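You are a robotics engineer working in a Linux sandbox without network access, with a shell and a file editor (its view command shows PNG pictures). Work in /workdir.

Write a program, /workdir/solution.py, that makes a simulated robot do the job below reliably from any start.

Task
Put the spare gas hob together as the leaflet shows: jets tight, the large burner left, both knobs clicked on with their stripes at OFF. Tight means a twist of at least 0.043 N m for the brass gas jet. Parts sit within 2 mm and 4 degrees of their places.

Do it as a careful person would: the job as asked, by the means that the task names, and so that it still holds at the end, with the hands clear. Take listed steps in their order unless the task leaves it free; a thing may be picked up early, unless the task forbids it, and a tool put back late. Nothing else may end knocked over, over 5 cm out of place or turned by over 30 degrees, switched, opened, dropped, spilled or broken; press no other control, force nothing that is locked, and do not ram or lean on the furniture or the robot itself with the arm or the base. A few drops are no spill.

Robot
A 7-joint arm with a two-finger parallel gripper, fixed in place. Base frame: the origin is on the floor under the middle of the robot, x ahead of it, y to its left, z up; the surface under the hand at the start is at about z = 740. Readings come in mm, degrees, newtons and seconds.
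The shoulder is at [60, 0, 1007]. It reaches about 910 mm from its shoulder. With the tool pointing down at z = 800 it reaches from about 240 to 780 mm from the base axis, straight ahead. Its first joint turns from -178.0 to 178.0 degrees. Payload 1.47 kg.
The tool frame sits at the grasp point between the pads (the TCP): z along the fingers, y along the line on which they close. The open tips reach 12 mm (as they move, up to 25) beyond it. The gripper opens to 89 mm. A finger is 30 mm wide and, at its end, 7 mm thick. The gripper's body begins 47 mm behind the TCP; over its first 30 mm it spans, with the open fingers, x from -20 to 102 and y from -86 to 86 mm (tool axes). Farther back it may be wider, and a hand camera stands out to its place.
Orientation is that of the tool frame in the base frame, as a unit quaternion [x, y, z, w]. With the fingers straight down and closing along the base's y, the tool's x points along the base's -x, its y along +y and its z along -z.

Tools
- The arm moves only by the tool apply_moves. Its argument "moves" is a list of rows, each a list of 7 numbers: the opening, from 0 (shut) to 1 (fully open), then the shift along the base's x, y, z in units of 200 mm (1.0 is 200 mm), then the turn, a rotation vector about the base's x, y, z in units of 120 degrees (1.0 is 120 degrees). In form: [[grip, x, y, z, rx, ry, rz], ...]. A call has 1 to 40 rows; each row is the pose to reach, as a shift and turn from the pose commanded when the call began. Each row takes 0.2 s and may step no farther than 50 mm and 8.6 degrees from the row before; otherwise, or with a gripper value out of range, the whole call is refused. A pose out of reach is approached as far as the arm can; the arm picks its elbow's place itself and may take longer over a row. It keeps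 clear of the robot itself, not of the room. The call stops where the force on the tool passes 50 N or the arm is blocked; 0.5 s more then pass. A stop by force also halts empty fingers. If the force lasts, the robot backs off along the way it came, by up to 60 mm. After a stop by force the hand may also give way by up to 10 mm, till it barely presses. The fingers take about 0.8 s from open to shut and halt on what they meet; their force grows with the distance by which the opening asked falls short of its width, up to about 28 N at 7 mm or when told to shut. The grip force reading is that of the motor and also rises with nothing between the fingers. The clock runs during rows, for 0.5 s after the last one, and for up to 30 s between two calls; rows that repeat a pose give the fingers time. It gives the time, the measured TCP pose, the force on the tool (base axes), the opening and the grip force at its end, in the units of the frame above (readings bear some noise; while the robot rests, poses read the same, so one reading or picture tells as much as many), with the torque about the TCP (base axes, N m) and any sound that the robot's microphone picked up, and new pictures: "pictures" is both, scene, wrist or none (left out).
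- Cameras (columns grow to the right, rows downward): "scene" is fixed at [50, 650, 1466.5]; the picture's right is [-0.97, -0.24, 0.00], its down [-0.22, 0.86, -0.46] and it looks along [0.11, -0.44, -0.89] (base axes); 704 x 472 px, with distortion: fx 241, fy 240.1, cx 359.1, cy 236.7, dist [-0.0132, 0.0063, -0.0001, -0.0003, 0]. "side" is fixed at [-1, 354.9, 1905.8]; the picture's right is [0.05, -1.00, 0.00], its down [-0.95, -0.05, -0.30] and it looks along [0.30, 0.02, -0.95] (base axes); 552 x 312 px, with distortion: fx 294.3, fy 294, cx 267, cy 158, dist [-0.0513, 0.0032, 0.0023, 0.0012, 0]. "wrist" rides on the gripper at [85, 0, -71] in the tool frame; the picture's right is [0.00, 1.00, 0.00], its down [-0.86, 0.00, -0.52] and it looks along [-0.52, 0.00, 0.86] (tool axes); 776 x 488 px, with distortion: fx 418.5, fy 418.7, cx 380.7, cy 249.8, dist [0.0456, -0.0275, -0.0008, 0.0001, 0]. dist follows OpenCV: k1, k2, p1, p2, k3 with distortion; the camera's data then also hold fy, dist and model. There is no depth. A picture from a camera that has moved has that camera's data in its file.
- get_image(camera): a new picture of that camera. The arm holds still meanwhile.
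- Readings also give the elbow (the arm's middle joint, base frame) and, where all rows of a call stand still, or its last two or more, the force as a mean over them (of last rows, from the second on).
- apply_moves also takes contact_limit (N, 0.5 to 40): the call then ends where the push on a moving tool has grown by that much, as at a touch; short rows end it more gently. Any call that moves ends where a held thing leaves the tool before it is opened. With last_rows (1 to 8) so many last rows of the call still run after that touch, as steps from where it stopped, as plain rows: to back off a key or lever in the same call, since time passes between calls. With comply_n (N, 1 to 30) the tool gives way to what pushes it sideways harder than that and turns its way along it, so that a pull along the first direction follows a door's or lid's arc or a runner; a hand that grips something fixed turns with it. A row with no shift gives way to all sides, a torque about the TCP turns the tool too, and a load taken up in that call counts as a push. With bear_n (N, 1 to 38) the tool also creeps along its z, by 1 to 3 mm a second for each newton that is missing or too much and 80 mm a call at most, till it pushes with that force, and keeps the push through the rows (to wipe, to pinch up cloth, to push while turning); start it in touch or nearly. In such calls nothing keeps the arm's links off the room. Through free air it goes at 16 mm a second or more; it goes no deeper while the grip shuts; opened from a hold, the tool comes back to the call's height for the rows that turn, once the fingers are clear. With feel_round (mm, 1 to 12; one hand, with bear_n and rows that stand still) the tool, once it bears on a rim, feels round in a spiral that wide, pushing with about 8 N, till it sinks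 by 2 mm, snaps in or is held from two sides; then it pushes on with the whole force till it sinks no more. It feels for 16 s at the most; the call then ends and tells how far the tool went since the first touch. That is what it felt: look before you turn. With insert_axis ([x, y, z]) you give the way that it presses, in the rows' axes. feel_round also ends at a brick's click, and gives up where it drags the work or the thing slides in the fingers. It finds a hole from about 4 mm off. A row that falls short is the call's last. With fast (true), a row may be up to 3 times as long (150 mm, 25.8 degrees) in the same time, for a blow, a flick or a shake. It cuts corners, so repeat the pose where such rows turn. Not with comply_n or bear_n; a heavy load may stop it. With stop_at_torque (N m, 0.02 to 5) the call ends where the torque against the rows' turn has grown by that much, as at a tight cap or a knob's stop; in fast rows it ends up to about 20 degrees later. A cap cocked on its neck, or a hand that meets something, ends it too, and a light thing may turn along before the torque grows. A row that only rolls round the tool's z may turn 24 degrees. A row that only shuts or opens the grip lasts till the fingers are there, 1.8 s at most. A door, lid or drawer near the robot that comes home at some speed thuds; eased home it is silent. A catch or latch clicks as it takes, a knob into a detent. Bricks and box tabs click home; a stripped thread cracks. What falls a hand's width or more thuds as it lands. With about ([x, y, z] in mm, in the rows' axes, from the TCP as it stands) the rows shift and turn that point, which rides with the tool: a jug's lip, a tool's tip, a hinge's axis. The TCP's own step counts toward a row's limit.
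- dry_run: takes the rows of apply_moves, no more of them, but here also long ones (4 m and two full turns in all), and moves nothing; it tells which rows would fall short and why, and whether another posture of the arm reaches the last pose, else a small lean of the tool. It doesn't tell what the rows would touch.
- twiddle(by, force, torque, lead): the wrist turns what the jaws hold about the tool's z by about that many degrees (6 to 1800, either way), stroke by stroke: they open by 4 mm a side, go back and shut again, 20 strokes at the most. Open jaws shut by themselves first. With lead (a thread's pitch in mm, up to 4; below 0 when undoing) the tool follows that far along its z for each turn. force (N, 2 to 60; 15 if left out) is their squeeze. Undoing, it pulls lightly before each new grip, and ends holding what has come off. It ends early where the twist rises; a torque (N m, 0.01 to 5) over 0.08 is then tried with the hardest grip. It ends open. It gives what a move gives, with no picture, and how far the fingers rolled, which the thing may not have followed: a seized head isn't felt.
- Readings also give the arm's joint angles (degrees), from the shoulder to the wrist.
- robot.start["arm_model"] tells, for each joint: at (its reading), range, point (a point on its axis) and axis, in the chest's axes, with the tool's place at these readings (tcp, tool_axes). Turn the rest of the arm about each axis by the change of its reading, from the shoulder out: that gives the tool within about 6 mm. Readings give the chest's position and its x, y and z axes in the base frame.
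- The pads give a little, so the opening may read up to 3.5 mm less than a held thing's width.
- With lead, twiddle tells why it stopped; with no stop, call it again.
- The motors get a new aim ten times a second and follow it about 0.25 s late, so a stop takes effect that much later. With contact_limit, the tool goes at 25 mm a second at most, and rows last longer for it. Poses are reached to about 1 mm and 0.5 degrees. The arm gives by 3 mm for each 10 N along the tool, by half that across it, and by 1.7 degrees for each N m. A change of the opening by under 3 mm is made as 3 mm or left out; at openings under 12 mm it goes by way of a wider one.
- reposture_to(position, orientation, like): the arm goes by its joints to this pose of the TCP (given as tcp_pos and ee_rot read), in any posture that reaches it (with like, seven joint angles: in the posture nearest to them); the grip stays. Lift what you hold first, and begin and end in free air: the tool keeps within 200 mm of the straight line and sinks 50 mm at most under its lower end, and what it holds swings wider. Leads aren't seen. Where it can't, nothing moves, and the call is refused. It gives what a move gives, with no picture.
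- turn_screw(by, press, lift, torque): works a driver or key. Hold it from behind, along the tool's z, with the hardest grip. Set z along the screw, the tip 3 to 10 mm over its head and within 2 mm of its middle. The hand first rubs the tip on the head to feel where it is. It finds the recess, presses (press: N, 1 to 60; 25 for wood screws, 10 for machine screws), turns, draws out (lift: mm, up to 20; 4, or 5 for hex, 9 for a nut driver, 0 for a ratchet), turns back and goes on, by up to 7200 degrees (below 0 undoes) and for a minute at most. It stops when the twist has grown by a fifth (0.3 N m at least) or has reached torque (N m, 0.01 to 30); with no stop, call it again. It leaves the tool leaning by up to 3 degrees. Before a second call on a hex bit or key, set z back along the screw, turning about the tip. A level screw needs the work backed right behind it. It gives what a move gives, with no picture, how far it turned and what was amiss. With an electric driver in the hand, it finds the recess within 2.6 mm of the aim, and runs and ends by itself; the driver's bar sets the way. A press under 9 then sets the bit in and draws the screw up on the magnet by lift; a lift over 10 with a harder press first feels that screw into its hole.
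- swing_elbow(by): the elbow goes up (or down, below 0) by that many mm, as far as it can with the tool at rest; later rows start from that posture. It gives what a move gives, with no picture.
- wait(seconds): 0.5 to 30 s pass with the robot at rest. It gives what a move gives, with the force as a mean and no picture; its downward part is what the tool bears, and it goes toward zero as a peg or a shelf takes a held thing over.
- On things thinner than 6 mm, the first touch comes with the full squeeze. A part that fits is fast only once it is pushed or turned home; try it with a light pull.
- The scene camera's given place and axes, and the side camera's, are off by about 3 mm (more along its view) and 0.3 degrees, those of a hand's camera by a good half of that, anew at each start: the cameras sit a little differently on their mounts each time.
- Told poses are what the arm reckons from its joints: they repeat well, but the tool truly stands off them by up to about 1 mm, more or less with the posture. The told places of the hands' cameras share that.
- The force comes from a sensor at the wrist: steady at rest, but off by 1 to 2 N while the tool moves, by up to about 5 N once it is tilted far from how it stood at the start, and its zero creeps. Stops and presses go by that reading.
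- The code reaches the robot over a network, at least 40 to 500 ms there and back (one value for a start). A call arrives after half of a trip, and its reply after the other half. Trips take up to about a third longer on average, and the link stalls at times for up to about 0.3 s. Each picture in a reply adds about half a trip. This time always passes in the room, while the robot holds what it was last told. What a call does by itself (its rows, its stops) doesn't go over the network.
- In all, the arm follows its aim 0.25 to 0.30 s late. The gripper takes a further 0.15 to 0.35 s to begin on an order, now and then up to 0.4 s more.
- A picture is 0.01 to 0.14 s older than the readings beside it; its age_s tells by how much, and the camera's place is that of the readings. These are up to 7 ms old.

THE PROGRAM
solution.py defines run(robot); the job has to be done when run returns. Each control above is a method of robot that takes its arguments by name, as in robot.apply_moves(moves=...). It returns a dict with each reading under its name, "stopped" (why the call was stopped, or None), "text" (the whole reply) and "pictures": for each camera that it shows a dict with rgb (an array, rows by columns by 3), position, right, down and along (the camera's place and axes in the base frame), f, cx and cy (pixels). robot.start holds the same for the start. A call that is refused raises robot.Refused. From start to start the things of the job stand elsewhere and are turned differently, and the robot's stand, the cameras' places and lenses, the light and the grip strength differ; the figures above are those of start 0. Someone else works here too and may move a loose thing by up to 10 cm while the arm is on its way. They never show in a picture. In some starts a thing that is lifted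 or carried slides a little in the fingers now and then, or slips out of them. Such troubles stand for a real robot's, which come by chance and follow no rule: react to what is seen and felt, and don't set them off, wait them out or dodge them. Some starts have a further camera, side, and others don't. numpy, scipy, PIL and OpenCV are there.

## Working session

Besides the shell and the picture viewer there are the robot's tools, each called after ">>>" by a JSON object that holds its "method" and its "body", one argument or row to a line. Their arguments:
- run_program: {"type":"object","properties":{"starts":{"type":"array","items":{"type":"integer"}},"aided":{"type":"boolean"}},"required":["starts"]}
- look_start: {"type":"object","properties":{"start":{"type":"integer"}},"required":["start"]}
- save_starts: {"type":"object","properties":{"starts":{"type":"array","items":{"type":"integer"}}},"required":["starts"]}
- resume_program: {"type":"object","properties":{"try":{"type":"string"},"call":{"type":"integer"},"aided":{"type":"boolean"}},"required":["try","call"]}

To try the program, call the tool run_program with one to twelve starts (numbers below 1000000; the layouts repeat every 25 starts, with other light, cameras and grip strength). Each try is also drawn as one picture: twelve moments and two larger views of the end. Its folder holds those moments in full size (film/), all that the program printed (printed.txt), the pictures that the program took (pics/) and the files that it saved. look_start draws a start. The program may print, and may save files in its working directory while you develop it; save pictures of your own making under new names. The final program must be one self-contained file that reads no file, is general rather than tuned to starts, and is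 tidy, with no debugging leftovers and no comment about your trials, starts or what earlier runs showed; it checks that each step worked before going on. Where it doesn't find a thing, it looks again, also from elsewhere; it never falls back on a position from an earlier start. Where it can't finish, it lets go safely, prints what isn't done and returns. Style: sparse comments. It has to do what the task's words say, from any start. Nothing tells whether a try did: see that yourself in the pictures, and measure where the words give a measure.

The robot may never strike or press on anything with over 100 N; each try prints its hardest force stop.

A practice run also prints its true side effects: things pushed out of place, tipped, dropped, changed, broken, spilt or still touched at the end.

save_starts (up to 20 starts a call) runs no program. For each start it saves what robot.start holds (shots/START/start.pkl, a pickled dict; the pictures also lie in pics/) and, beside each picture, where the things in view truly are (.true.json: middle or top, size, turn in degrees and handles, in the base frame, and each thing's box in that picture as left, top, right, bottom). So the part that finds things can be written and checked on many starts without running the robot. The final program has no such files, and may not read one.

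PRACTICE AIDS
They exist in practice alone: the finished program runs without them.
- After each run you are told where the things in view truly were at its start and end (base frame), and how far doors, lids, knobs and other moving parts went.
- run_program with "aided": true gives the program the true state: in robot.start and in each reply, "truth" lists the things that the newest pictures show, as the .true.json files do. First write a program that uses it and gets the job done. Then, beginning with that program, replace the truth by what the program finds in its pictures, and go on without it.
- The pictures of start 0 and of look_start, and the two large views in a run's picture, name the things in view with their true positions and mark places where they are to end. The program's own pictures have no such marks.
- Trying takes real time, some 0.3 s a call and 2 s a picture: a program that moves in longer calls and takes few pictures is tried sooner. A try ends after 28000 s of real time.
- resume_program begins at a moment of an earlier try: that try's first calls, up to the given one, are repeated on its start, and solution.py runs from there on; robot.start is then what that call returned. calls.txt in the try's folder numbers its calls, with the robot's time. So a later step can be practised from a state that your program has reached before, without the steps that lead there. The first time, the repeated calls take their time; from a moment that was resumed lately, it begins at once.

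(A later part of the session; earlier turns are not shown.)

```bash
cd /workdir && grep -m2 -B14 -A3 "cannot follow" runs/030_start23/log.txt | sed -E 's/Mz \S+ //; s/ F \[[^]]*\]//' | cut -c1-330; grep -B1 "cannot follow" runs/030_start23/log.txt runs/030_start48/log.txt | grep reach | sed -E 's/^runs.030_start//; s/Mz \S+ //; s/ F \[[^]]*\]//; s/out of reach, approached as far as the arm can//' | cut -c1-250
```

```text
25 swing_elbow t 34.8 [310.5, -147.4, 987.4] w 88.8 q [-18, -60, -21, 163, -6, 54, -30] out of reach, approached as far as the arm can: row 1
26 PIC calibrate.survey.look_at
27 look_at.travel.go t 37.4 [326.5, -399.7, 987.9] w 88.8 q [-36, -15, -20, 138, -10, 32, 7] 
28 PIC calibrate.survey.look_at
29 look_at.travel.go t 39.4 [535.5, -429.5, 987.2] w 88.8 q [-28, 16, -15, 102, 7, 37, -4] 
30 PIC calibrate.survey.look_at
## calibrate [1.41, 0.71, -0.22, -0.06, 0.1, -0.29] [551.2, -9.2, 790.0] -89.09 err [-1.5, -0.9] -0.09
31 look_at.travel.go t 48.4 [294.5, -58.3, 843.2] w 88.8 q [-25, -23, -11, 163, 26, 58, -136] 
32 travel.descend.go t 49.3 [294.3, -58.6, 822.0] w 88.8 q [-24, -18, -12, 163, 28, 54, -139] 
33 PIC find.examine.look_at
## examine jet at [11.0, -253.0, -50.0] -> [11.6, -252.6, -43.0] tilt 90 err [-0.3, 0.2, -0.0] true tilt 90 yaw -36.0 mine 144.0
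## choose_grasp ready False w 18 twist -121 pitch 20 roll -0 slack 428 intr 0
34 grip.rise.go t 51.0 [294.6, -58.7, 842.6] w 88.8 q [-24, -22, -11, 162, 26, 58, -136] 
35 grip.travel.go t 54.4 [297.2, -49.0, 843.8] w 28.4 q [10, -108, -87, 181, -80, 81, -16] out of reach, approached as far as the arm can: row 8 (row 8: joint 4 at its end (1 is at the shoulder); short by 1.0 mm and 5.0 degrees)
!! advance the arm cannot follow the way
36 look_at.travel.go t 57.0 [477.7, -25.5, 962.1] w 2.7 q [74, -71, -62, 144, -74, 71, 45] 
37 reposture_to t 59.6 [478.7, -25.6, 963.1] w 2.7 q [26, -28, -31, 150, -23, 31, 11] 
38 PIC watch_hob.look.look_at
## track_hob True 3 [551.2, -9.3, 790.0] -89.11 err [-1.5, -1.0] -0.11
39 look_at.travel.go t 62.9 [294.4, -58.8, 842.9] w 88.3 q [31, -62, -76, 161, -35, 62, -87] 
40 travel.rise.go t 64.0 [294.4, -58.5, 883.0] w 88.3 q [30, -66, -68, 159, -30, 69, -84] 
41 travel.rise.go t 64.9 [294.4, -58.3, 902.8] w 88.3 q [29, -67, -64, 158, -27, 72, -83] 
42 reposture_to t 66.6 [294.8, -58.6, 903.1] w 88.3 q [-11, -34, -25, 158, 14, 67, -122] 
43 travel.descend.go t 70.7 [295.0, -59.0, 822.4] w 88.3 q [-6, -21, -31, 164, 21, 51, -133] 
44 PIC find.examine.look_at
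## examine jet at [12.0, -253.0, -50.0] -> [11.6, -252.6, -43.0] tilt 90 err [-0.2, 0.2, -0.0] true tilt 90 yaw -36.0 mine 144.0
## choose_grasp ready False w 18 twist -120 pitch 20 roll -0 slack 429 intr 0
45 grip.rise.go t 72.5 [294.7, -59.0, 842.8] w 88.3 q [-8, -25, -29, 163, 18, 55, -129] 
46 grip.travel.go t 75.9 [296.4, -49.4, 843.6] w 28.1 q [11, -115, -90, 181, -83, 89, -12] out of reach, approached as far as the arm can: row 8 (row 8: joint 2, 4 at its end (1 is at the shoulder); short by 1.0 mm and 4.0 degrees)
!! advance the arm cannot follow the way
47 look_at.travel.go t 78.4 [478.7, -25.8, 962.0] w 2.4 q [78, -77, -62, 144, -78, 77, 47] 
48 reposture_to t 80.1 [478.6, -26.2, 962.0] w 2.4 q [41, -34, -45, 149, -38, 36, 23] 
49 travel.descend.go t 81.8 [479.2, -24.6, 963.8] w 2.4 q [41, -34, -45, 149, -38, 36, 23] 
23/log.txt-35 grip.travel.go t 54.4 [297.2, -49.0, 843.8] w 28.4 q [10, -108, -87, 181, -80, 81, -16] : row 8 (row 8: joint 4 at its end (1 is at the shoulder); short by 1.0 mm and 5.0 degrees)
23/log.txt-46 grip.travel.go t 75.9 [296.4, -49.4, 843.6] w 28.1 q [11, -115, -90, 181, -83, 89, -12] : row 8 (row 8: joint 2, 4 at its end (1 is at the shoulder); short by 1.0 mm and 4.0 degrees)
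23/log.txt-58 grip.travel.go t 97.7 [296.2, -48.9, 843.5] w 27.5 q [10, -105, -86, 181, -78, 78, -16] : row 8 (row 8: joint 4 at its end (1 is at the shoulder); short by 1.0 mm and 5.0 degrees)
23/log.txt-66 grip.travel.go t 113.2 [297.3, -49.2, 844.2] w 28.4 q [11, -115, -90, 181, -83, 88, -12] : row 8 (row 8: joint 2, 4 at its end (1 is at the shoulder); short by 1.0 mm and 3.0 degrees)
23/log.txt-77 grip.travel.go t 133.9 [296.6, -49.3, 843.8] w 28.1 q [11, -116, -90, 181, -83, 89, -12] : row 8 (row 8: joint 2, 4 at its end (1 is at the shoulder); short by 1.0 mm and 4.0 degrees)
23/log.txt-88 grip.travel.go t 153.5 [296.2, -49.8, 843.6] w 27.5 q [10, -110, -88, 181, -81, 84, -15] : row 8 (row 8: joint 4 at its end (1 is at the shoulder); short by 1.0 mm and 5.0 degrees)
23/log.txt-96 grip.travel.go t 170.0 [296.4, -49.4, 843.3] w 28.4 q [10, -105, -86, 181, -78, 79, -16] : row 8 (row 8: joint 4 at its end (1 is at the shoulder); short by 1.0 mm and 5.0 degrees)
23/log.txt-105 grip.travel.go t 187.4 [296.9, -50.7, 843.6] w 27.5 q [10, -105, -86, 181, -78, 79, -15] : row 8 (row 8: joint 4 at its end (1 is at the shoulder); short by 1.0 mm and 5.0 degrees)
23/log.txt-113 grip.travel.go t 202.5 [296.1, -50.0, 844.2] w 28.1 q [10, -116, -90, 181, -83, 89, -13] : row 8 (row 8: joint 2, 4 at its end (1 is at the shoulder); short by 1.0 mm and 4.0 degrees)
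48/log.txt-36 grip.travel.go t 60.8 [297.3, -49.2, 843.9] w 28.1 q [11, -115, -90, 181, -83, 88, -12] : row 8 (row 8: joint 2, 4 at its end (1 is at the shoulder); short by 2.0 mm and 3.0 degrees)
48/log.txt-47 grip.travel.go t 83.3 [297.9, -49.5, 842.8] w 28.4 q [11, -116, -91, 181, -84, 89, -12] : row 8 (row 8: joint 2, 4 at its end (1 is at the shoulder); short by 1.0 mm and 3.0 degrees)
48/log.txt-59 grip.travel.go t 107.2 [297.0, -50.0, 843.8] w 27.5 q [11, -116, -90, 181, -84, 89, -11] : row 8 (row 8: joint 2, 4 at its end (1 is at the shoulder); short by 1.0 mm and 3.0 degrees)
48/log.txt-70 grip.travel.go t 128.6 [296.9, -50.2, 844.0] w 27.5 q [10, -116, -90, 181, -84, 89, -12] : row 8 (row 8: joint 2, 4 at its end (1 is at the shoulder); short by 1.0 mm and 3.0 degrees)
```

```bash
cd /workdir && wc -l src/*.py && cat src/a_geom.py
```

```text
  116 src/a_geom.py
  112 src/b_arm.py
   91 src/c_vision.py
  113 src/d_hob.py
   89 src/dev.py
   36 src/drop.py
  285 src/e_parts.py
  102 src/e_search.py
  816 src/f_job.py
 1760 total
"""Puts the spare gas hob together as its leaflet shows. Units: mm, degrees, newtons."""
from collections import Counter, namedtuple
from itertools import combinations, product

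import cv2
import numpy as np
from scipy.linalg import block_diag
from scipy.optimize import least_squares
from scipy.spatial.transform import Rotation

TABLE, HOB_TOP = 740., 790.
SHOULDER = np.array([60., 0, 1007])
UP = np.array([0, 0, 1.])
FLAT = np.array([1., 1, 0])
CAMERA = np.array([85., 0, -71])
GAZE = np.array([-.518, 0, .8555])

# Hob frame: origin on its top midway between the studs, x to the right, y to the back.
BURNER_X, SPINDLE_Y = 88., -118.
HOB_BODY = (-178, 178, -151, 89)
WORDS = (((-88.7, -88.5, .7), 20), ((87.2, -88.5, .7), 20), ((-39.8, -117.9, .7), 36), ((134.5, -118.1, .7), 34.5))

Pose = namedtuple('Pose', 'p R')
Held = namedtuple('Held', 'part p R width')


class Trouble(Exception):
    """A step did not work and may be tried again."""


class OutOfReach(Trouble):
    """The hand cannot be brought to a place."""


class GaveUp(Exception):
    """The job cannot go on."""


def vec(*v):
    return np.array(v, float)


def turn(v):
    return Rotation.from_rotvec(v, degrees=True).as_matrix()


def rotvec(R):
    return Rotation.from_matrix(R).as_rotvec(degrees=True)


def Rz(a):
    return turn([0, 0, a])


def wrap(a):
    return (a + 180) % 360 - 180


def norm(v):
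    return np.linalg.norm(v, axis=-1)


def ramp(x, lo, hi):
    return np.clip((x - lo) / (hi - lo), 0, 1)


def along(a):
    return Rz(a)[:, 0]


def bearing(v):
    return np.degrees(np.arctan2(v[1], v[0]))


def azimuth(p):
    return bearing(p - SHOULDER)


def at_height(p, z):
    return vec(p[0], p[1], z)


def tool(heading, pitch=0.):
    """Hand with its camera side toward heading, the fingers swung that way by pitch."""
    return Rz(heading) @ turn([0, -pitch, 0]) @ np.diag([1., -1, -1])


def heading_of(R):
    return bearing(-R[:, 1]) - 90


def pitch_of(R):
    return np.degrees(np.arctan2(R[2, 0], -R[2, 2]))


def tip(width):
    """How far the finger tips reach beyond the TCP."""
    return np.interp(width, [0, 13, 25, 36, 53, 71, 89], [24.1, 24.9, 24.9, 24.3, 22.2, 18.4, 12])


def slack(p, R):
    """How much farther the arm could stretch at this pose."""
    d = p - R[:, 2] * 246.8 - SHOULDER
    a = d @ R[:, 2]
    return 648 - np.hypot(a, norm(d - a * R[:, 2]) - 76)


def drawn_in(p, R):
    """p, or the nearest place toward the robot at that height that the arm reaches."""
    inward = -along(azimuth(p))
    return next((p + inward * d for d in range(0, 200, 2) if slack(p + inward * d, R) > 3), p)


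def wrist_allows(p, heading, pitch):
    """A hand that lies low has to point across the arm, or the wrist would stretch straight."""
    return (pitch - 20 if pitch > 40 else -145) < wrap(heading - azimuth(p)) < 145
```

```bash
cd /workdir && cat src/b_arm.py
```

```text
def within_reach(pose, spare=6):
    twist = wrap(heading_of(pose.R) - azimuth(pose.p))
    return spare < slack(*pose) < 440 and abs(twist) < 160


class Arm:
    """Keeps the pose last commanded, since the rows of each call count from it."""

    def __init__(self, robot):
        self.robot = robot
        self.opening, self.wary = robot.start['width'], False
        self.adopt(robot.start)

    @property
    def measured(self):
        return Pose(np.array(self.reply['tcp_pos']), Rotation.from_quat(self.reply['ee_rot']).as_matrix())

    @property
    def width(self):
        return self.reply['width']

    def adopt(self, reply):
        self.reply = reply
        self.p, self.R = self.measured
        self.readings = 1

    def send(self, poses, **options):
        """Runs the rows; True if they ended at the touch or twist that was asked for."""
        rows = [[min(self.opening / 89, 1.), *map(float, (p - self.p) / 200), *map(float, rotvec(R @ self.R.T) / 120)]
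                for p, R in poses]
        start, reply = self.p, self.robot.apply_moves(moves=rows, **options)
        self.reply, (self.p, self.R) = reply, poses[-1]
        way, why = self.p - start, reply['stopped'] or ''
        touched = 'as much as was asked' in why
        if touched and 'contact_limit' in options:
            self.p = start + way * ((self.measured.p - start) @ way) / (way @ way)
        elif why or 'bear_n' in options or 'out of reach' in reply['text']:
            self.adopt(reply)
        elif norm(way) > 1:
            self.readings += 1
            share, now = max(.2, 1 / self.readings), self.measured
            self.p, self.R = self.p + share * (now.p - self.p), turn(share * rotvec(now.R @ self.R.T)) @ self.R
        if why and not touched and not ('feel_round' in options and self.width > 1):
            raise Trouble(why)
        return touched

    def go(self, p, R=None, step=45., **options):
        """Straight to p; the hand turns the way that keeps the wrist within its range."""
        R = self.R if R is None else R
        start, first, last = self.p, heading_of(self.R), heading_of(R)
        swing = wrap(azimuth(p) - azimuth(start)) + wrap(last - azimuth(p)) - wrap(first - azimuth(start))
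        lean = Rz(-first) @ self.R
        tilt = rotvec(Rz(-last) @ R @ lean.T)
        count = int(max(1, np.ceil(norm(p - start) / step), np.ceil(norm(swing * UP + tilt) / 8)))
        poses = [Pose(start + t * (p - start), Rz(first + t * swing) @ turn(t * tilt) @ lean)
                 for t in np.arange(1, count + 1) / count]
        if norm(swing * UP + tilt) > 15:
            poses[:-1] = [Pose(drawn_in(*pose), pose.R) for pose in poses[:-1]]
        size = 18 if abs(swing) > 100 else 40
        for i in range(0, count, size):
            if i and (norm(poses[i].p - self.p) > 49 or norm(rotvec(poses[i].R @ self.R.T)) > 8.55):
                raise OutOfReach('the arm cannot follow the way')
            if self.send(poses[i:i + size], **options):
                return True
        return False

    def lower(self, z, limit=2.5, step=1.5):
        return self.go(at_height(self.p, z), step=step, contact_limit=limit)

    def descend(self, p, R=None):
        """Down through what should be free air; by feel while things may lie in the way."""
        if not self.wary or self.p[2] - p[2] < 2:
            self.go(p, R)
        elif self.go(p, R, step=5, contact_limit=8):
            raise Trouble('the hand met something on its way down')

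    def rise(self, z):
        for height in (min(z, self.p[2] + 40), z):
            if height > self.p[2] + 1:
                self.go(drawn_in(at_height(self.p, height), self.R))

    def grip(self, opening):
        self.opening = opening
        self.send([Pose(self.p, self.R)])

    def travel(self, pose, height, empty=False):
        """Up to height, across and down."""
        self.rise(height)
        self.go(drawn_in(at_height(pose.p, max(height, pose.p[2])), pose.R), pose.R)
        joints = self.reply['joint angles']
        if empty and abs(joints[2]) > 50:
            self.rise(height + 60)
            twist = wrap(heading_of(self.R) - azimuth(self.p))
            self.reposture(self.p, self.R, [azimuth(self.p), joints[1], 0, joints[3], 0, joints[5], -twist])
        elif abs(joints[2]) > 25:
            self.adopt(self.robot.swing_elbow(by=250))
        if norm(self.p - pose.p) > 1.2:
            self.descend(*pose)

    def reposture(self, p, R, like):
        try:
            self.adopt(self.robot.reposture_to(position=p.tolist(),
                                               orientation=Rotation.from_matrix(R).as_quat().tolist(),
                                               like=[float(angle) for angle in like]))
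        except self.robot.Refused:
            self.go(p, R)

    def unfold(self, direction):
        """Elbow up and camera outward, well above everything."""
        self.reposture(SHOULDER + along(direction) * 400, tool(direction), [direction, 0, 0, 115, 0, 65, 0])
```

```bash
cd /workdir && sed -n 1,420p src/f_job.py
```

```text
LEFT, RIGHT = -1, 1
STEPS = ([(part, side) for part in (JET, TUBE, RING) for side in (LEFT, RIGHT)]
         + [(LARGE_CROWN, LEFT), (SMALL_CROWN, RIGHT), (LARGE_CAP, LEFT), (SMALL_CAP, RIGHT)]
         + [(part, side) for part in (SUPPORT, KNOB) for side in (LEFT, RIGHT)])
CALIBRATION = ((0, 25, 190), (80, 25, 230), (80, 0, 210), (0, 0, 180), (-80, 0, 210), (-80, 25, 230))
SURVEY = ((-430, -10), (-400, -220), (-140, -230), (140, -230), (400, -220), (430, -10))
ROUND_HOB = ((88, -40), (235, -30), (130, -200), (0, -200), (-130, -200), (-88, -40), (-235, -30))
BENCH = vec(0, -112, 0)
PITCHES = (-42, 38)
PINS = [(side * BURNER_X + x, y) for side in (LEFT, RIGHT)
        for x, y in [(0, SPINDLE_Y), *product((-62.5, 62.5), repeat=2)]]
HOB = Solid((*np.add(HOB_BODY, (-4, 4, -4, 4)), -100, .3), *[(x - 5, x + 5, y - 5, y + 5, -9, 11) for x, y in PINS])

# Per kind of part. tips: height of the finger tips over its foot; room: for each open finger;
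# entry, short: how high over its seat it may first touch and may stay;
# score, match: the least that counts as the part in a close picture, upright and in any attitude;
# band: from where to where its widest wall reaches; lying: its tilt once it has fallen over;
# topple: the tilt from which it still drops upright; cover: the part that hides it or holds it captive.
Handling = namedtuple('Handling', 'tips room entry short score match band lying topple cover')
HANDLING = {'jet': Handling(5, 5, 7, 4.7, .4, 1, (0, 18), 90, 3, 'tube'),
            'tube': Handling(8, 5, 19, 2.5, .4, .6, (0, 26), 90, 12, 'crown'),
            'ring': Handling(6.8, 5.5, 27, 3, .6, .53, None, 180, 0, 'crown'),
            'crown': Handling(3, 6, 10, 2.5, .4, .58, (8, 18), 180, 69, 'cap'),
            'cap': Handling(7, 6, 8, 2.7, .7, .66, (6.5, 13.5), 180, 69, None),
            'support': Handling(44, 7, 10, 3.2, .6, .48, None, 180, 0, None),
            'knob': Handling(14, 6, 11, 3.5, .4, .55, (0, 11), 127, 48, None)}

# width: of what the fingers take; ready: the part may be fitted from this grip.
Grasp = namedtuple('Grasp', 'hand width ready')


def kind(part):
    return part.name.split()[-1]


def handling(part):
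    return HANDLING[kind(part)]


def tilt_of(pose):
    return np.degrees(np.arccos(np.clip(pose.R[2, 2], -1, 1)))


def level_of(p):
    return TABLE if p[2] < HOB_TOP - 15 else HOB_TOP


def hand_points(opening):
    """Points on the fingers, the body and the camera in the tool frame."""
    backs = (0, 7, 14, 20, 26, 32, 42, 51, 60)
    fingers = [(x, side * (opening / 2 + y), tip(opening) - back) for x in np.linspace(-15, 15, 5) for side in (-1, 1)
               for back in backs for y in (0, np.interp(back, (0, 20, 32, 60), (7, 10, 15, 33)))]
    body = [(x, y, -47) for x in np.linspace(-20, 105, 8) for y in np.linspace(-1, 1, 9) * (86 if x < 30 else 40)]
    return np.array(fingers + body)


def gripping(point, R, width):
    """The hand's pose that has point between its finger tips, near their lower corner if the hand leans."""
    back = 11 * np.clip((R[:, 0] @ UP) / .4, -1, 1)
    return Pose(point + UP * (15 - abs(back)) * abs(R[2, 0]) - R @ vec(-back, 0, tip(width)), R)


def release(part, axis):
    """The hand's pitch for putting down a part with this axis in the tool frame, and the tilt that is then left.

    The part ends upright if that tilt is within its topple angle, else lying.
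    """
    if abs(axis[1]) > .7:
        return 0., 90.
    angle = np.degrees(np.arctan2(axis[0], -axis[2]))
    pitch = np.clip(angle, *PITCHES)
    if abs(angle - pitch) > handling(part).topple:
        pitch = np.clip(min((wrap(angle + way * handling(part).lying) for way in (-1, 1)), key=abs), *PITCHES)
    return pitch, abs(wrap(angle - pitch))


def upright_grasps(part, pose):
    """Grasps, as (cost, grasp), from which a part that stands upright, or a ring or support that leans, is fitted."""
    foot, radial, tips = pose.p, azimuth(pose.p), handling(part).tips
    lean = Rotation.align_vectors([pose.R[:, 2]], [UP])[0].as_matrix()
    for pitch in (0, 10, 20, 30, 38) + (-15,) * bool(tilt_of(pose) > 1):
        if part is KNOB or part is SUPPORT:
            headings = bearing(lean.T @ pose.R[:, 0]) + np.arange(0, 360, 180 if part is KNOB else 90)
            ways = [(6 * abs(pitch) + (60 * k if part is KNOB else abs(wrap(heading - radial)) / 6), heading,
                     along(heading) * (-42 if part is SUPPORT else 0)) for k, heading in enumerate(headings)]
        else:
            ways = [(abs(pitch) * (5 if part is RING or part is JET else 1) + abs(swing) / 15, radial + swing,
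                     along(radial + swing + 90) * offset)
                    for swing in range(-135, 136, 15) for offset in ((-54.5, 54.5) if part is RING else (0,))]
        for cost, heading, offset in ways:
            hand = gripping(UP * tips + offset, tool(heading, pitch), part.width)
            yield cost, Grasp(Pose(foot + lean @ hand.p, lean @ hand.R), part.width, True)


def wall_grasps(part, pose, level, on_bench):
    """Grasps, as (cost, grasp), across a round part in any attitude, by which it is put down better."""
    axis, (low, high) = pose.R[:, 2], handling(part).band
    width = 2 * norm(part.solid.edges[:, :2]).max()
    centre, flat = pose.p + axis * (low + high) / 2, along(bearing(axis) + 90)
    ways = [(turn(axis * spin) @ flat, width, axis * (high - low) / 2, 0) for spin in range(0, 360, 15)]
    if part is JET or part is TUBE:
        ways += [(way * axis, part.height, flat * width / 4, 70) for way in (-1, 1)]
    shift, depth = np.reshape(np.meshgrid(np.arange(-13.3, 13), (-.8, 1, 3, 4.5, 5.8, 8, 10)), (2, -1))
    for (y, width, wall, extra), pitch in product(ways, (-20, 0, 10, 20, 30, 38) + (45, 70) * on_bench):
        heading, roll = bearing(-y) - 90, -np.degrees(np.arcsin(np.clip(y[2], -1, 1)))
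        if abs(roll) > 31 or not wrist_allows(centre, heading, pitch):
            continue
        R = turn(along(heading) * roll) @ tool(heading, pitch)
        inside = np.c_[shift, 0 * shift, tip(width) - depth]
        contact = inside[:, None] + np.linspace(-1, 1, 19)[:, None] * (wall @ R)
        hold = ((abs(contact[..., 0]) < 14) & (contact[..., 2] < tip(width) - 1.5)).mean(1) * 2 * norm(wall)
        corners = np.array(list(product((-15, 15), (-width / 2 - 12, width / 2 + 12), [tip(width)]))) - inside[:, None]
        clear = (centre[2] + corners @ R[2]).min(1) - level
        last, left = release(part, axis @ R)
        up = tool(0, last)[2]
        drop = ((points_of(part, pose) - centre) @ R @ up).min() - (corners @ up).min(1)
        posture = (abs(roll) + (abs(pitch) + abs(last)) / 2
                   + abs(wrap(heading - azimuth(centre)) - 90 * (pitch > 40)) / 20)
        outcome = (.6 * left if left <= handling(part).topple
                   else .7 * abs(left - handling(part).lying) + 30 + 120 * on_bench)
        looseness = .7 * abs(shift) + 3 * (9 - np.minimum(hold, 9)) + 1.5 * (6 - np.minimum(depth, 6))
        cost = extra + posture + outcome + looseness + 25 * np.maximum(drop + 1.1, 0)
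        for i in np.flatnonzero((hold > 2.5) & (clear > .7)):
            yield cost[i], Grasp(Pose(centre - R @ inside[i], R), width, False)


class Job:
    def __init__(self, robot):
        self.robot, self.arm = robot, Arm(robot)
        self.fix, self.gains = np.zeros(6), np.ones(3)
        self.hob, self.held, self.last_axis = None, None, UP
        self.surveyed, self.visited, self.fitted, self.confirmed = [], [], [], []
        self.leads, self.origins, self.strays = {}, {}, set()
        self.setbacks, self.misses = 0, 0

    # Places

    def on_hob(self, place):
        return self.hob.p + self.hob.R @ place

    def in_hob_frame(self, p):
        return (p - self.hob.p) @ self.hob.R

    @property
    def back(self):
        return bearing(self.hob.R[:, 1])

    def place_of(self, part, side):
        p = self.on_hob(vec(side * BURNER_X, SPINDLE_Y if part is KNOB else 0, part.seat))
        return Pose(p, Rz(self.back))

    def over_hob(self, p, margin=0.):
        (x, y, _), (x0, x1, y0, y1) = np.moveaxis(self.in_hob_frame(p), -1, 0), HOB_BODY
        return (x > x0 - margin) & (x < x1 + margin) & (y > y0 - margin) & (y < y1 + margin)

    def below(self, p):
        return at_height(p, HOB_TOP if self.over_hob(p) else TABLE)

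    def on_bench(self, p):
        return bool(norm((p - self.on_hob(BENCH))[:2]) < 35)

    @property
    def headroom(self):
        """The height above which nothing stands on the table or the hob."""
        return HOB_TOP + max([11] + [part.seat + part.height for part, _ in self.fitted])

    @property
    def cruise(self):
        """The height at which the empty hand travels."""
        return self.headroom + 42 + 55 * (self.arm.wary and bool(self.strays - {JET.name}))

    def depth_in_hob(self, points):
        """How deep points reach into the hob or what is fitted to it."""
        depths = [HOB.depth(self.in_hob_frame(points))]
        for part, side in self.fitted:
            p, R = self.place_of(part, side)
            depths.append(part.solid.depth((points - p) @ R) + (6 if part is SUPPORT else 1.5))
        return np.max(depths)

    def intrusion(self, hand, opening):
        """How deep the hand would reach into the hob, its parts, the leaflet or past the table's ends."""
        points = hand_points(opening) @ hand.R.T + hand.p
        x, y, z = self.in_hob_frame(points).T
        return max(0., self.depth_in_hob(points), np.minimum(300 - abs(x), y - 150 - .35 * z).max(), abs(x).max() - 660)

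    # Looking

    def snap(self):
        picture = self.robot.get_image(camera='wrist')['pictures']['wrist']
        return View(picture, self.arm.measured, self.arm.width, self.fix, self.gains)

    def viewpoint(self, target, distance, twist=0., pitch=25):
        """A pose within reach from which the camera looks at target, from as straight above as it can."""
        side = 1 if self.in_hob_frame(target)[0] > 0 else -1
        for extra, lean, swing in product((0, 40, 90), range(pitch, 60, 5), (0, 30, -30, 60, -60, 90)):
            R = tool(azimuth(target) + twist + side * swing, lean)
            p = target - R @ (GAZE * (distance + extra) + CAMERA)
            pose = Pose(at_height(p, max(p[2], 822)), R)
            if within_reach(pose, 12) and self.intrusion(pose, 89) == 0:
                return pose
        raise OutOfReach('the hand finds no place to look from')

    def look_at(self, target, distance, twist=0., pitch=25, opening=89):
        pose = self.viewpoint(target, distance, twist, pitch)
        self.arm.rise(self.cruise)
        self.arm.opening = opening
        self.arm.travel(pose, self.cruise, empty=True)
        return self.snap()

    def find_hob(self, afresh=False):
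        pictures = {} if afresh else self.robot.start['pictures']
        views = [View(picture, self.arm.measured if name == 'wrist' else None) for name, picture in pictures.items()]
        for direction in (None, 0, -25, 25, -50, 50):
            if direction is not None:
                self.arm.rise(950)
                self.arm.unfold(direction)
                self.arm.go(SHOULDER + Rz(direction) @ vec(400, 0, 100), tool(direction, 45))
                views = [self.snap()]
            guess = guess_hob(views) if views else None
            if guess is not None:
                self.hob = guess
                self.arm.unfold(azimuth(guess.p))
                if self.locate_hob():
                    return
        raise GaveUp('the hob is not to be found')

    def locate_hob(self):
        """Finds the hob afresh by its words, from higher up if need be."""
        for distance, twist in ((250, 0), (330, 0), (330, 50), (330, -50)):
            view = self.look_at(self.on_hob(vec(20, -100, 0)), distance, twist)
            rough = search_words(view, self.hob)
            sightings = read_words(view, rough) if rough else []
            if len(sightings) >= 2 and np.ptp([place[0] for _, place, _ in sightings]) > 100:
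                self.update_hob(fit_hob(sightings, rough)[0])
                return True
        return False

    def update_hob(self, hob):
        swing = rotvec(hob.R @ self.hob.R.T)
        share = .25 if norm(hob.p - self.hob.p) < 3 and norm(swing) < 1 else 1
        self.hob = Pose(self.hob.p + share * (hob.p - self.hob.p), turn(share * swing) @ self.hob.R)

    def calibrate(self):
        """Views of the words from several sides tell how the hand camera really sits."""
        for extra in (0, 25, 50):
            views = [self.look_at(self.on_hob(vec(20, -103, 0)), distance + extra, twist, pitch)
                     for twist, pitch, distance in CALIBRATION]
            self.gains = self.gains * white_balance(views, self.hob)
            self.survey()
            readings = [read_words(view, self.hob) for view in views + self.surveyed]
            sightings = sum(readings, [])
            if sum(map(bool, readings[:len(views)])) >= 5 and len(sightings) >= 10:
                hob, fix, misses = fit_hob(sightings, self.hob, self.fix)
                if np.percentile(misses, 80) < 1.5:
                    self.hob, self.fix = hob, fix
                    return
            self.watch_hob()

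    def hob_unmoved(self, view):
        misses = [norm(view.project(self.on_hob(place)) - pixel) * norm(self.on_hob(place) - view.eye) / view.data['f']
                  for _, place, pixel in read_words(view, self.hob)]
        return bool(misses) and np.median(misses) < 3

    def track_hob(self, view):
        """Refines the hob's pose from a picture; False if that does not show the hob in its place."""
        sightings = read_words(view, self.hob)
        if len(sightings) < 2 or np.ptp([place[0] for _, place, _ in sightings]) < 100:
            return self.hob_unmoved(view)
        hob, _, misses = fit_hob(sightings, self.hob)
        if misses.max() > 1.5:
            return False
        self.update_hob(hob)
        return True

    def watch_hob(self, place=vec(15, -55, 0), distance=275, twist=0):
        """A picture of the hob's top, after which the hob's pose is sure."""
        def look():
            target = self.on_hob(place)
            return self.look_at(target, distance, twist + wrap(self.back - azimuth(target)), opening=3)

        view = look()
        if self.track_hob(view):
            return view
        if not self.locate_hob():
            self.find_hob(afresh=True)
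        return look()

    def survey(self, shift=0.):
        places = [vec(x + shift * np.sign(x), y + shift, TABLE - HOB_TOP) for x, y in SURVEY]
        self.surveyed, self.visited = [self.look_at(self.on_hob(place), 350) for place in places], []

    def behind_hob(self, p, view):
        return p[2] < HOB_TOP and self.over_hob(p + (view.eye - p) * (HOB_TOP - p[2]) / (view.eye[2] - p[2]))

    def on_table(self, p):
        """Whether p lies over the table, clear of the leaflet and the hob's gas inlet."""
        x, y, _ = self.in_hob_frame(p)
        return abs(x) < 680 and -380 < y < (160 if abs(x) < 280 else 300) and not (170 < x < 215 and 10 < y < 60)

    def is_loose(self, part, p, view):
        """Whether a part that seems to stand at p can be a loose one."""
        if level_of(p) == TABLE:
            return self.on_table(p) and not self.over_hob(p, 4) and not self.behind_hob(p + UP * part.face, view)
        taken = [self.place_of(other, side).p for other, side in self.fitted if other.name == part.name]
        return self.over_hob(p) and all(norm((other - p)[:2]) > 15 for other in taken)

    def sightings(self, view, part, half, levels):
        """Loose parts of a kind in a picture, as (score, pose)."""
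        found = []
        for level in levels:
            centre = view.eye + view.axes[2] * (level - view.eye[2]) / view.axes[2][2]
            if level > TABLE and not self.over_hob(centre, 40):
                continue
            crowns = [pose.p for other in CROWNS if part is JET or part is TUBE
                      for score, pose in spot(view, other, centre, half) if score > .4]
            found += [(score, pose) for score, pose in spot(view, part, centre, half)
                      if self.is_loose(part, pose.p, view) and all(norm((p - pose.p)[:2]) > 38 for p in crowns)]
        return found

    def examine(self, part, p):
        """Looks closely round p for a part that rests on a level. Returns its exact pose and the picture, or None."""
        levels = (TABLE, HOB_TOP, HOB_TOP + part.seat) if part.seat > 5 else (TABLE, HOB_TOP)
        for attempt in range(4):
            distance = {'support': 255, 'ring': 205}.get(kind(part), 185 if level_of(p) == TABLE else 160 + part.seat)
            view = self.look_at(at_height(p, level_of(p)), distance, twist=35 * (attempt // 2))
            found = [(score, pose) for score, pose in self.sightings(view, part, 180, levels)
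                     if score > handling(part).score]
            if not found:
                return None
            pose = max(found, key=lambda f: f[0] - norm((f[1].p - p)[:2]) / 100)[1]
            if norm((pose.p - p)[:2]) < 30:
                exact = measure(view, part, pose)
                if exact is not None:
                    return exact, view
            p = pose.p
        return None

    def look_round(self, part, p, half):
        """Possible poses of a part that lies anyhow within half of p, from pictures taken on three sides."""
        views = [self.look_at(p, 190 + max(half / 2, norm(part.solid.edges[:, :3]).max()), twist, pitch, opening=3)
                 for twist, pitch in ((65, 0), (-65, 0), (0, 25))]
        levels = [(TABLE + z, lambda q: ~self.over_hob(q, -10)) for z in (0, 6, 13)]
        levels += [(HOB_TOP + z, lambda q: self.over_hob(q, 10)) for z in (0, 4, 8, 13, 19, 26)]
        known = [(other, self.place_of(other, side)) for other, side in self.fitted]
        poses = [pose for share, pose in fallen_poses(views, part, p + UP * 10, half, levels, known)
                 if share > handling(part).match and self.is_possible(part, pose)]
        return poses, views[-1]

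    def is_possible(self, part, pose):
        points, middle = points_of(part, pose), middle_of(part, pose)
        twins = [middle_of(other, self.place_of(other, side)) for other, side in self.fitted
                 if kind(other) == kind(part)]
        borne = self.over_hob(points).any() or (points[:, 2].min() < TABLE + 20 and self.on_table(middle))
        return (borne and points[:, 2].min() > TABLE - 4 and self.depth_in_hob(points) < 8.5
                and all(norm(middle - twin) > 11 for twin in twins))

    def settled(self, part, pose):
        """The pose made exact where the part lies on the table or the hob as such parts do."""
        if part is TUBE and abs(pose.R[2, 2]) < .85 and pose.R[:, 2] @ self.last_axis < 0:
            pose = turned_over(pose, 13)
        middle = middle_of(part, pose)
        if abs(tilt_of(pose) - handling(part).lying) < 10:
            R = turn(along(bearing(pose.R[:, 2]) + 90) * (handling(part).lying - tilt_of(pose))) @ pose.R
            flat = Pose(middle - R[:, 2] * part.height / 2, R)
            gap = points_of(part, flat)[:, 2].min() - level_of(middle)
            if abs(gap) < 3.5:
                return Pose(flat.p - UP * gap, R)
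        return pose

    def examine_fallen(self, part, p):
        """As examine, for a part in any attitude."""
        poses, view = self.look_round(part, at_height(p, level_of(p)), 99)
        if poses and norm((middle_of(part, poses[0]) - p)[:2]) > 40:
            p = middle_of(part, poses[0])
            poses, view = self.look_round(part, at_height(p, level_of(p)), 15)
        if not poses:
            return self.examine(part, p)
        pose = self.settled(part, poses[0])
        upright = tilt_of(pose) < 20 and self.examine(part, pose.p)
        if upright and (tilt_of(pose) < 8 or norm(middle_of(part, upright[0]) - middle_of(part, pose)) < 3.5):
            return upright
        return (pose, view) if tilt_of(pose) > 4 or pose.p[2] > TABLE + 4 else None

    def ranked_leads(self, part, side, dead_ends):
        """Places not yet visited where the survey shows something like the part, the likeliest first."""
        shapes = [KNOB_FROM_AFAR if part is KNOB else part]
        if part.name in self.strays and part in (TUBE, *CROWNS):
            shapes.append(blob(part))
        ranked = [(min(score, .85) + .05 * np.tanh(side * self.in_hob_frame(pose.p)[0] / 200)
                   - .25 * (pose.p[2] > TABLE) - .15 * sum(norm(pose.p - other) < 60 for other in dead_ends), pose.p)
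                  for view, shape in product(self.surveyed, shapes)
                  for score, pose in self.sightings(view, shape, 320, (TABLE, HOB_TOP))
                  if score > .75 * handling(part).score]
        leads = []
        for _, p in sorted(ranked, key=lambda r: -r[0]):
            if all(norm(p - other) > 25 for other in leads + [place for other, place in self.visited if other is part]):
                leads.append(p)
        return leads[:6]

    def find(self, part, side):
        """The pose of a loose part of this kind, and a close picture of it."""
        leads, dead_ends = self.leads.pop(part.name, []), []
        if leads and part.name in self.strays and self.over_hob(leads[0], 30):
            leads += [self.on_hob(vec(way * BURNER_X, -40, 0)) for way in (side, -side)]
        for search in range(5):
            if search > 1:
                self.survey(shift=(0, 50, -40)[search - 2])
                self.surveyed.append(self.look_at(self.on_hob(vec(0, -30, 0)), 300))
            if search > 2:
                self.strays.add(part.name)
            if search:
                leads = self.ranked_leads(part, side, dead_ends)
            if search == 3 and part is not JET:
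                leads += [self.below(self.on_hob(vec(x * side, y, 0))) for x, y in ROUND_HOB]
            examine = self.examine_fallen if part.name in self.strays and part is not JET else self.examine
            for p in leads:
                self.visited.append((part, p))
                try:
```

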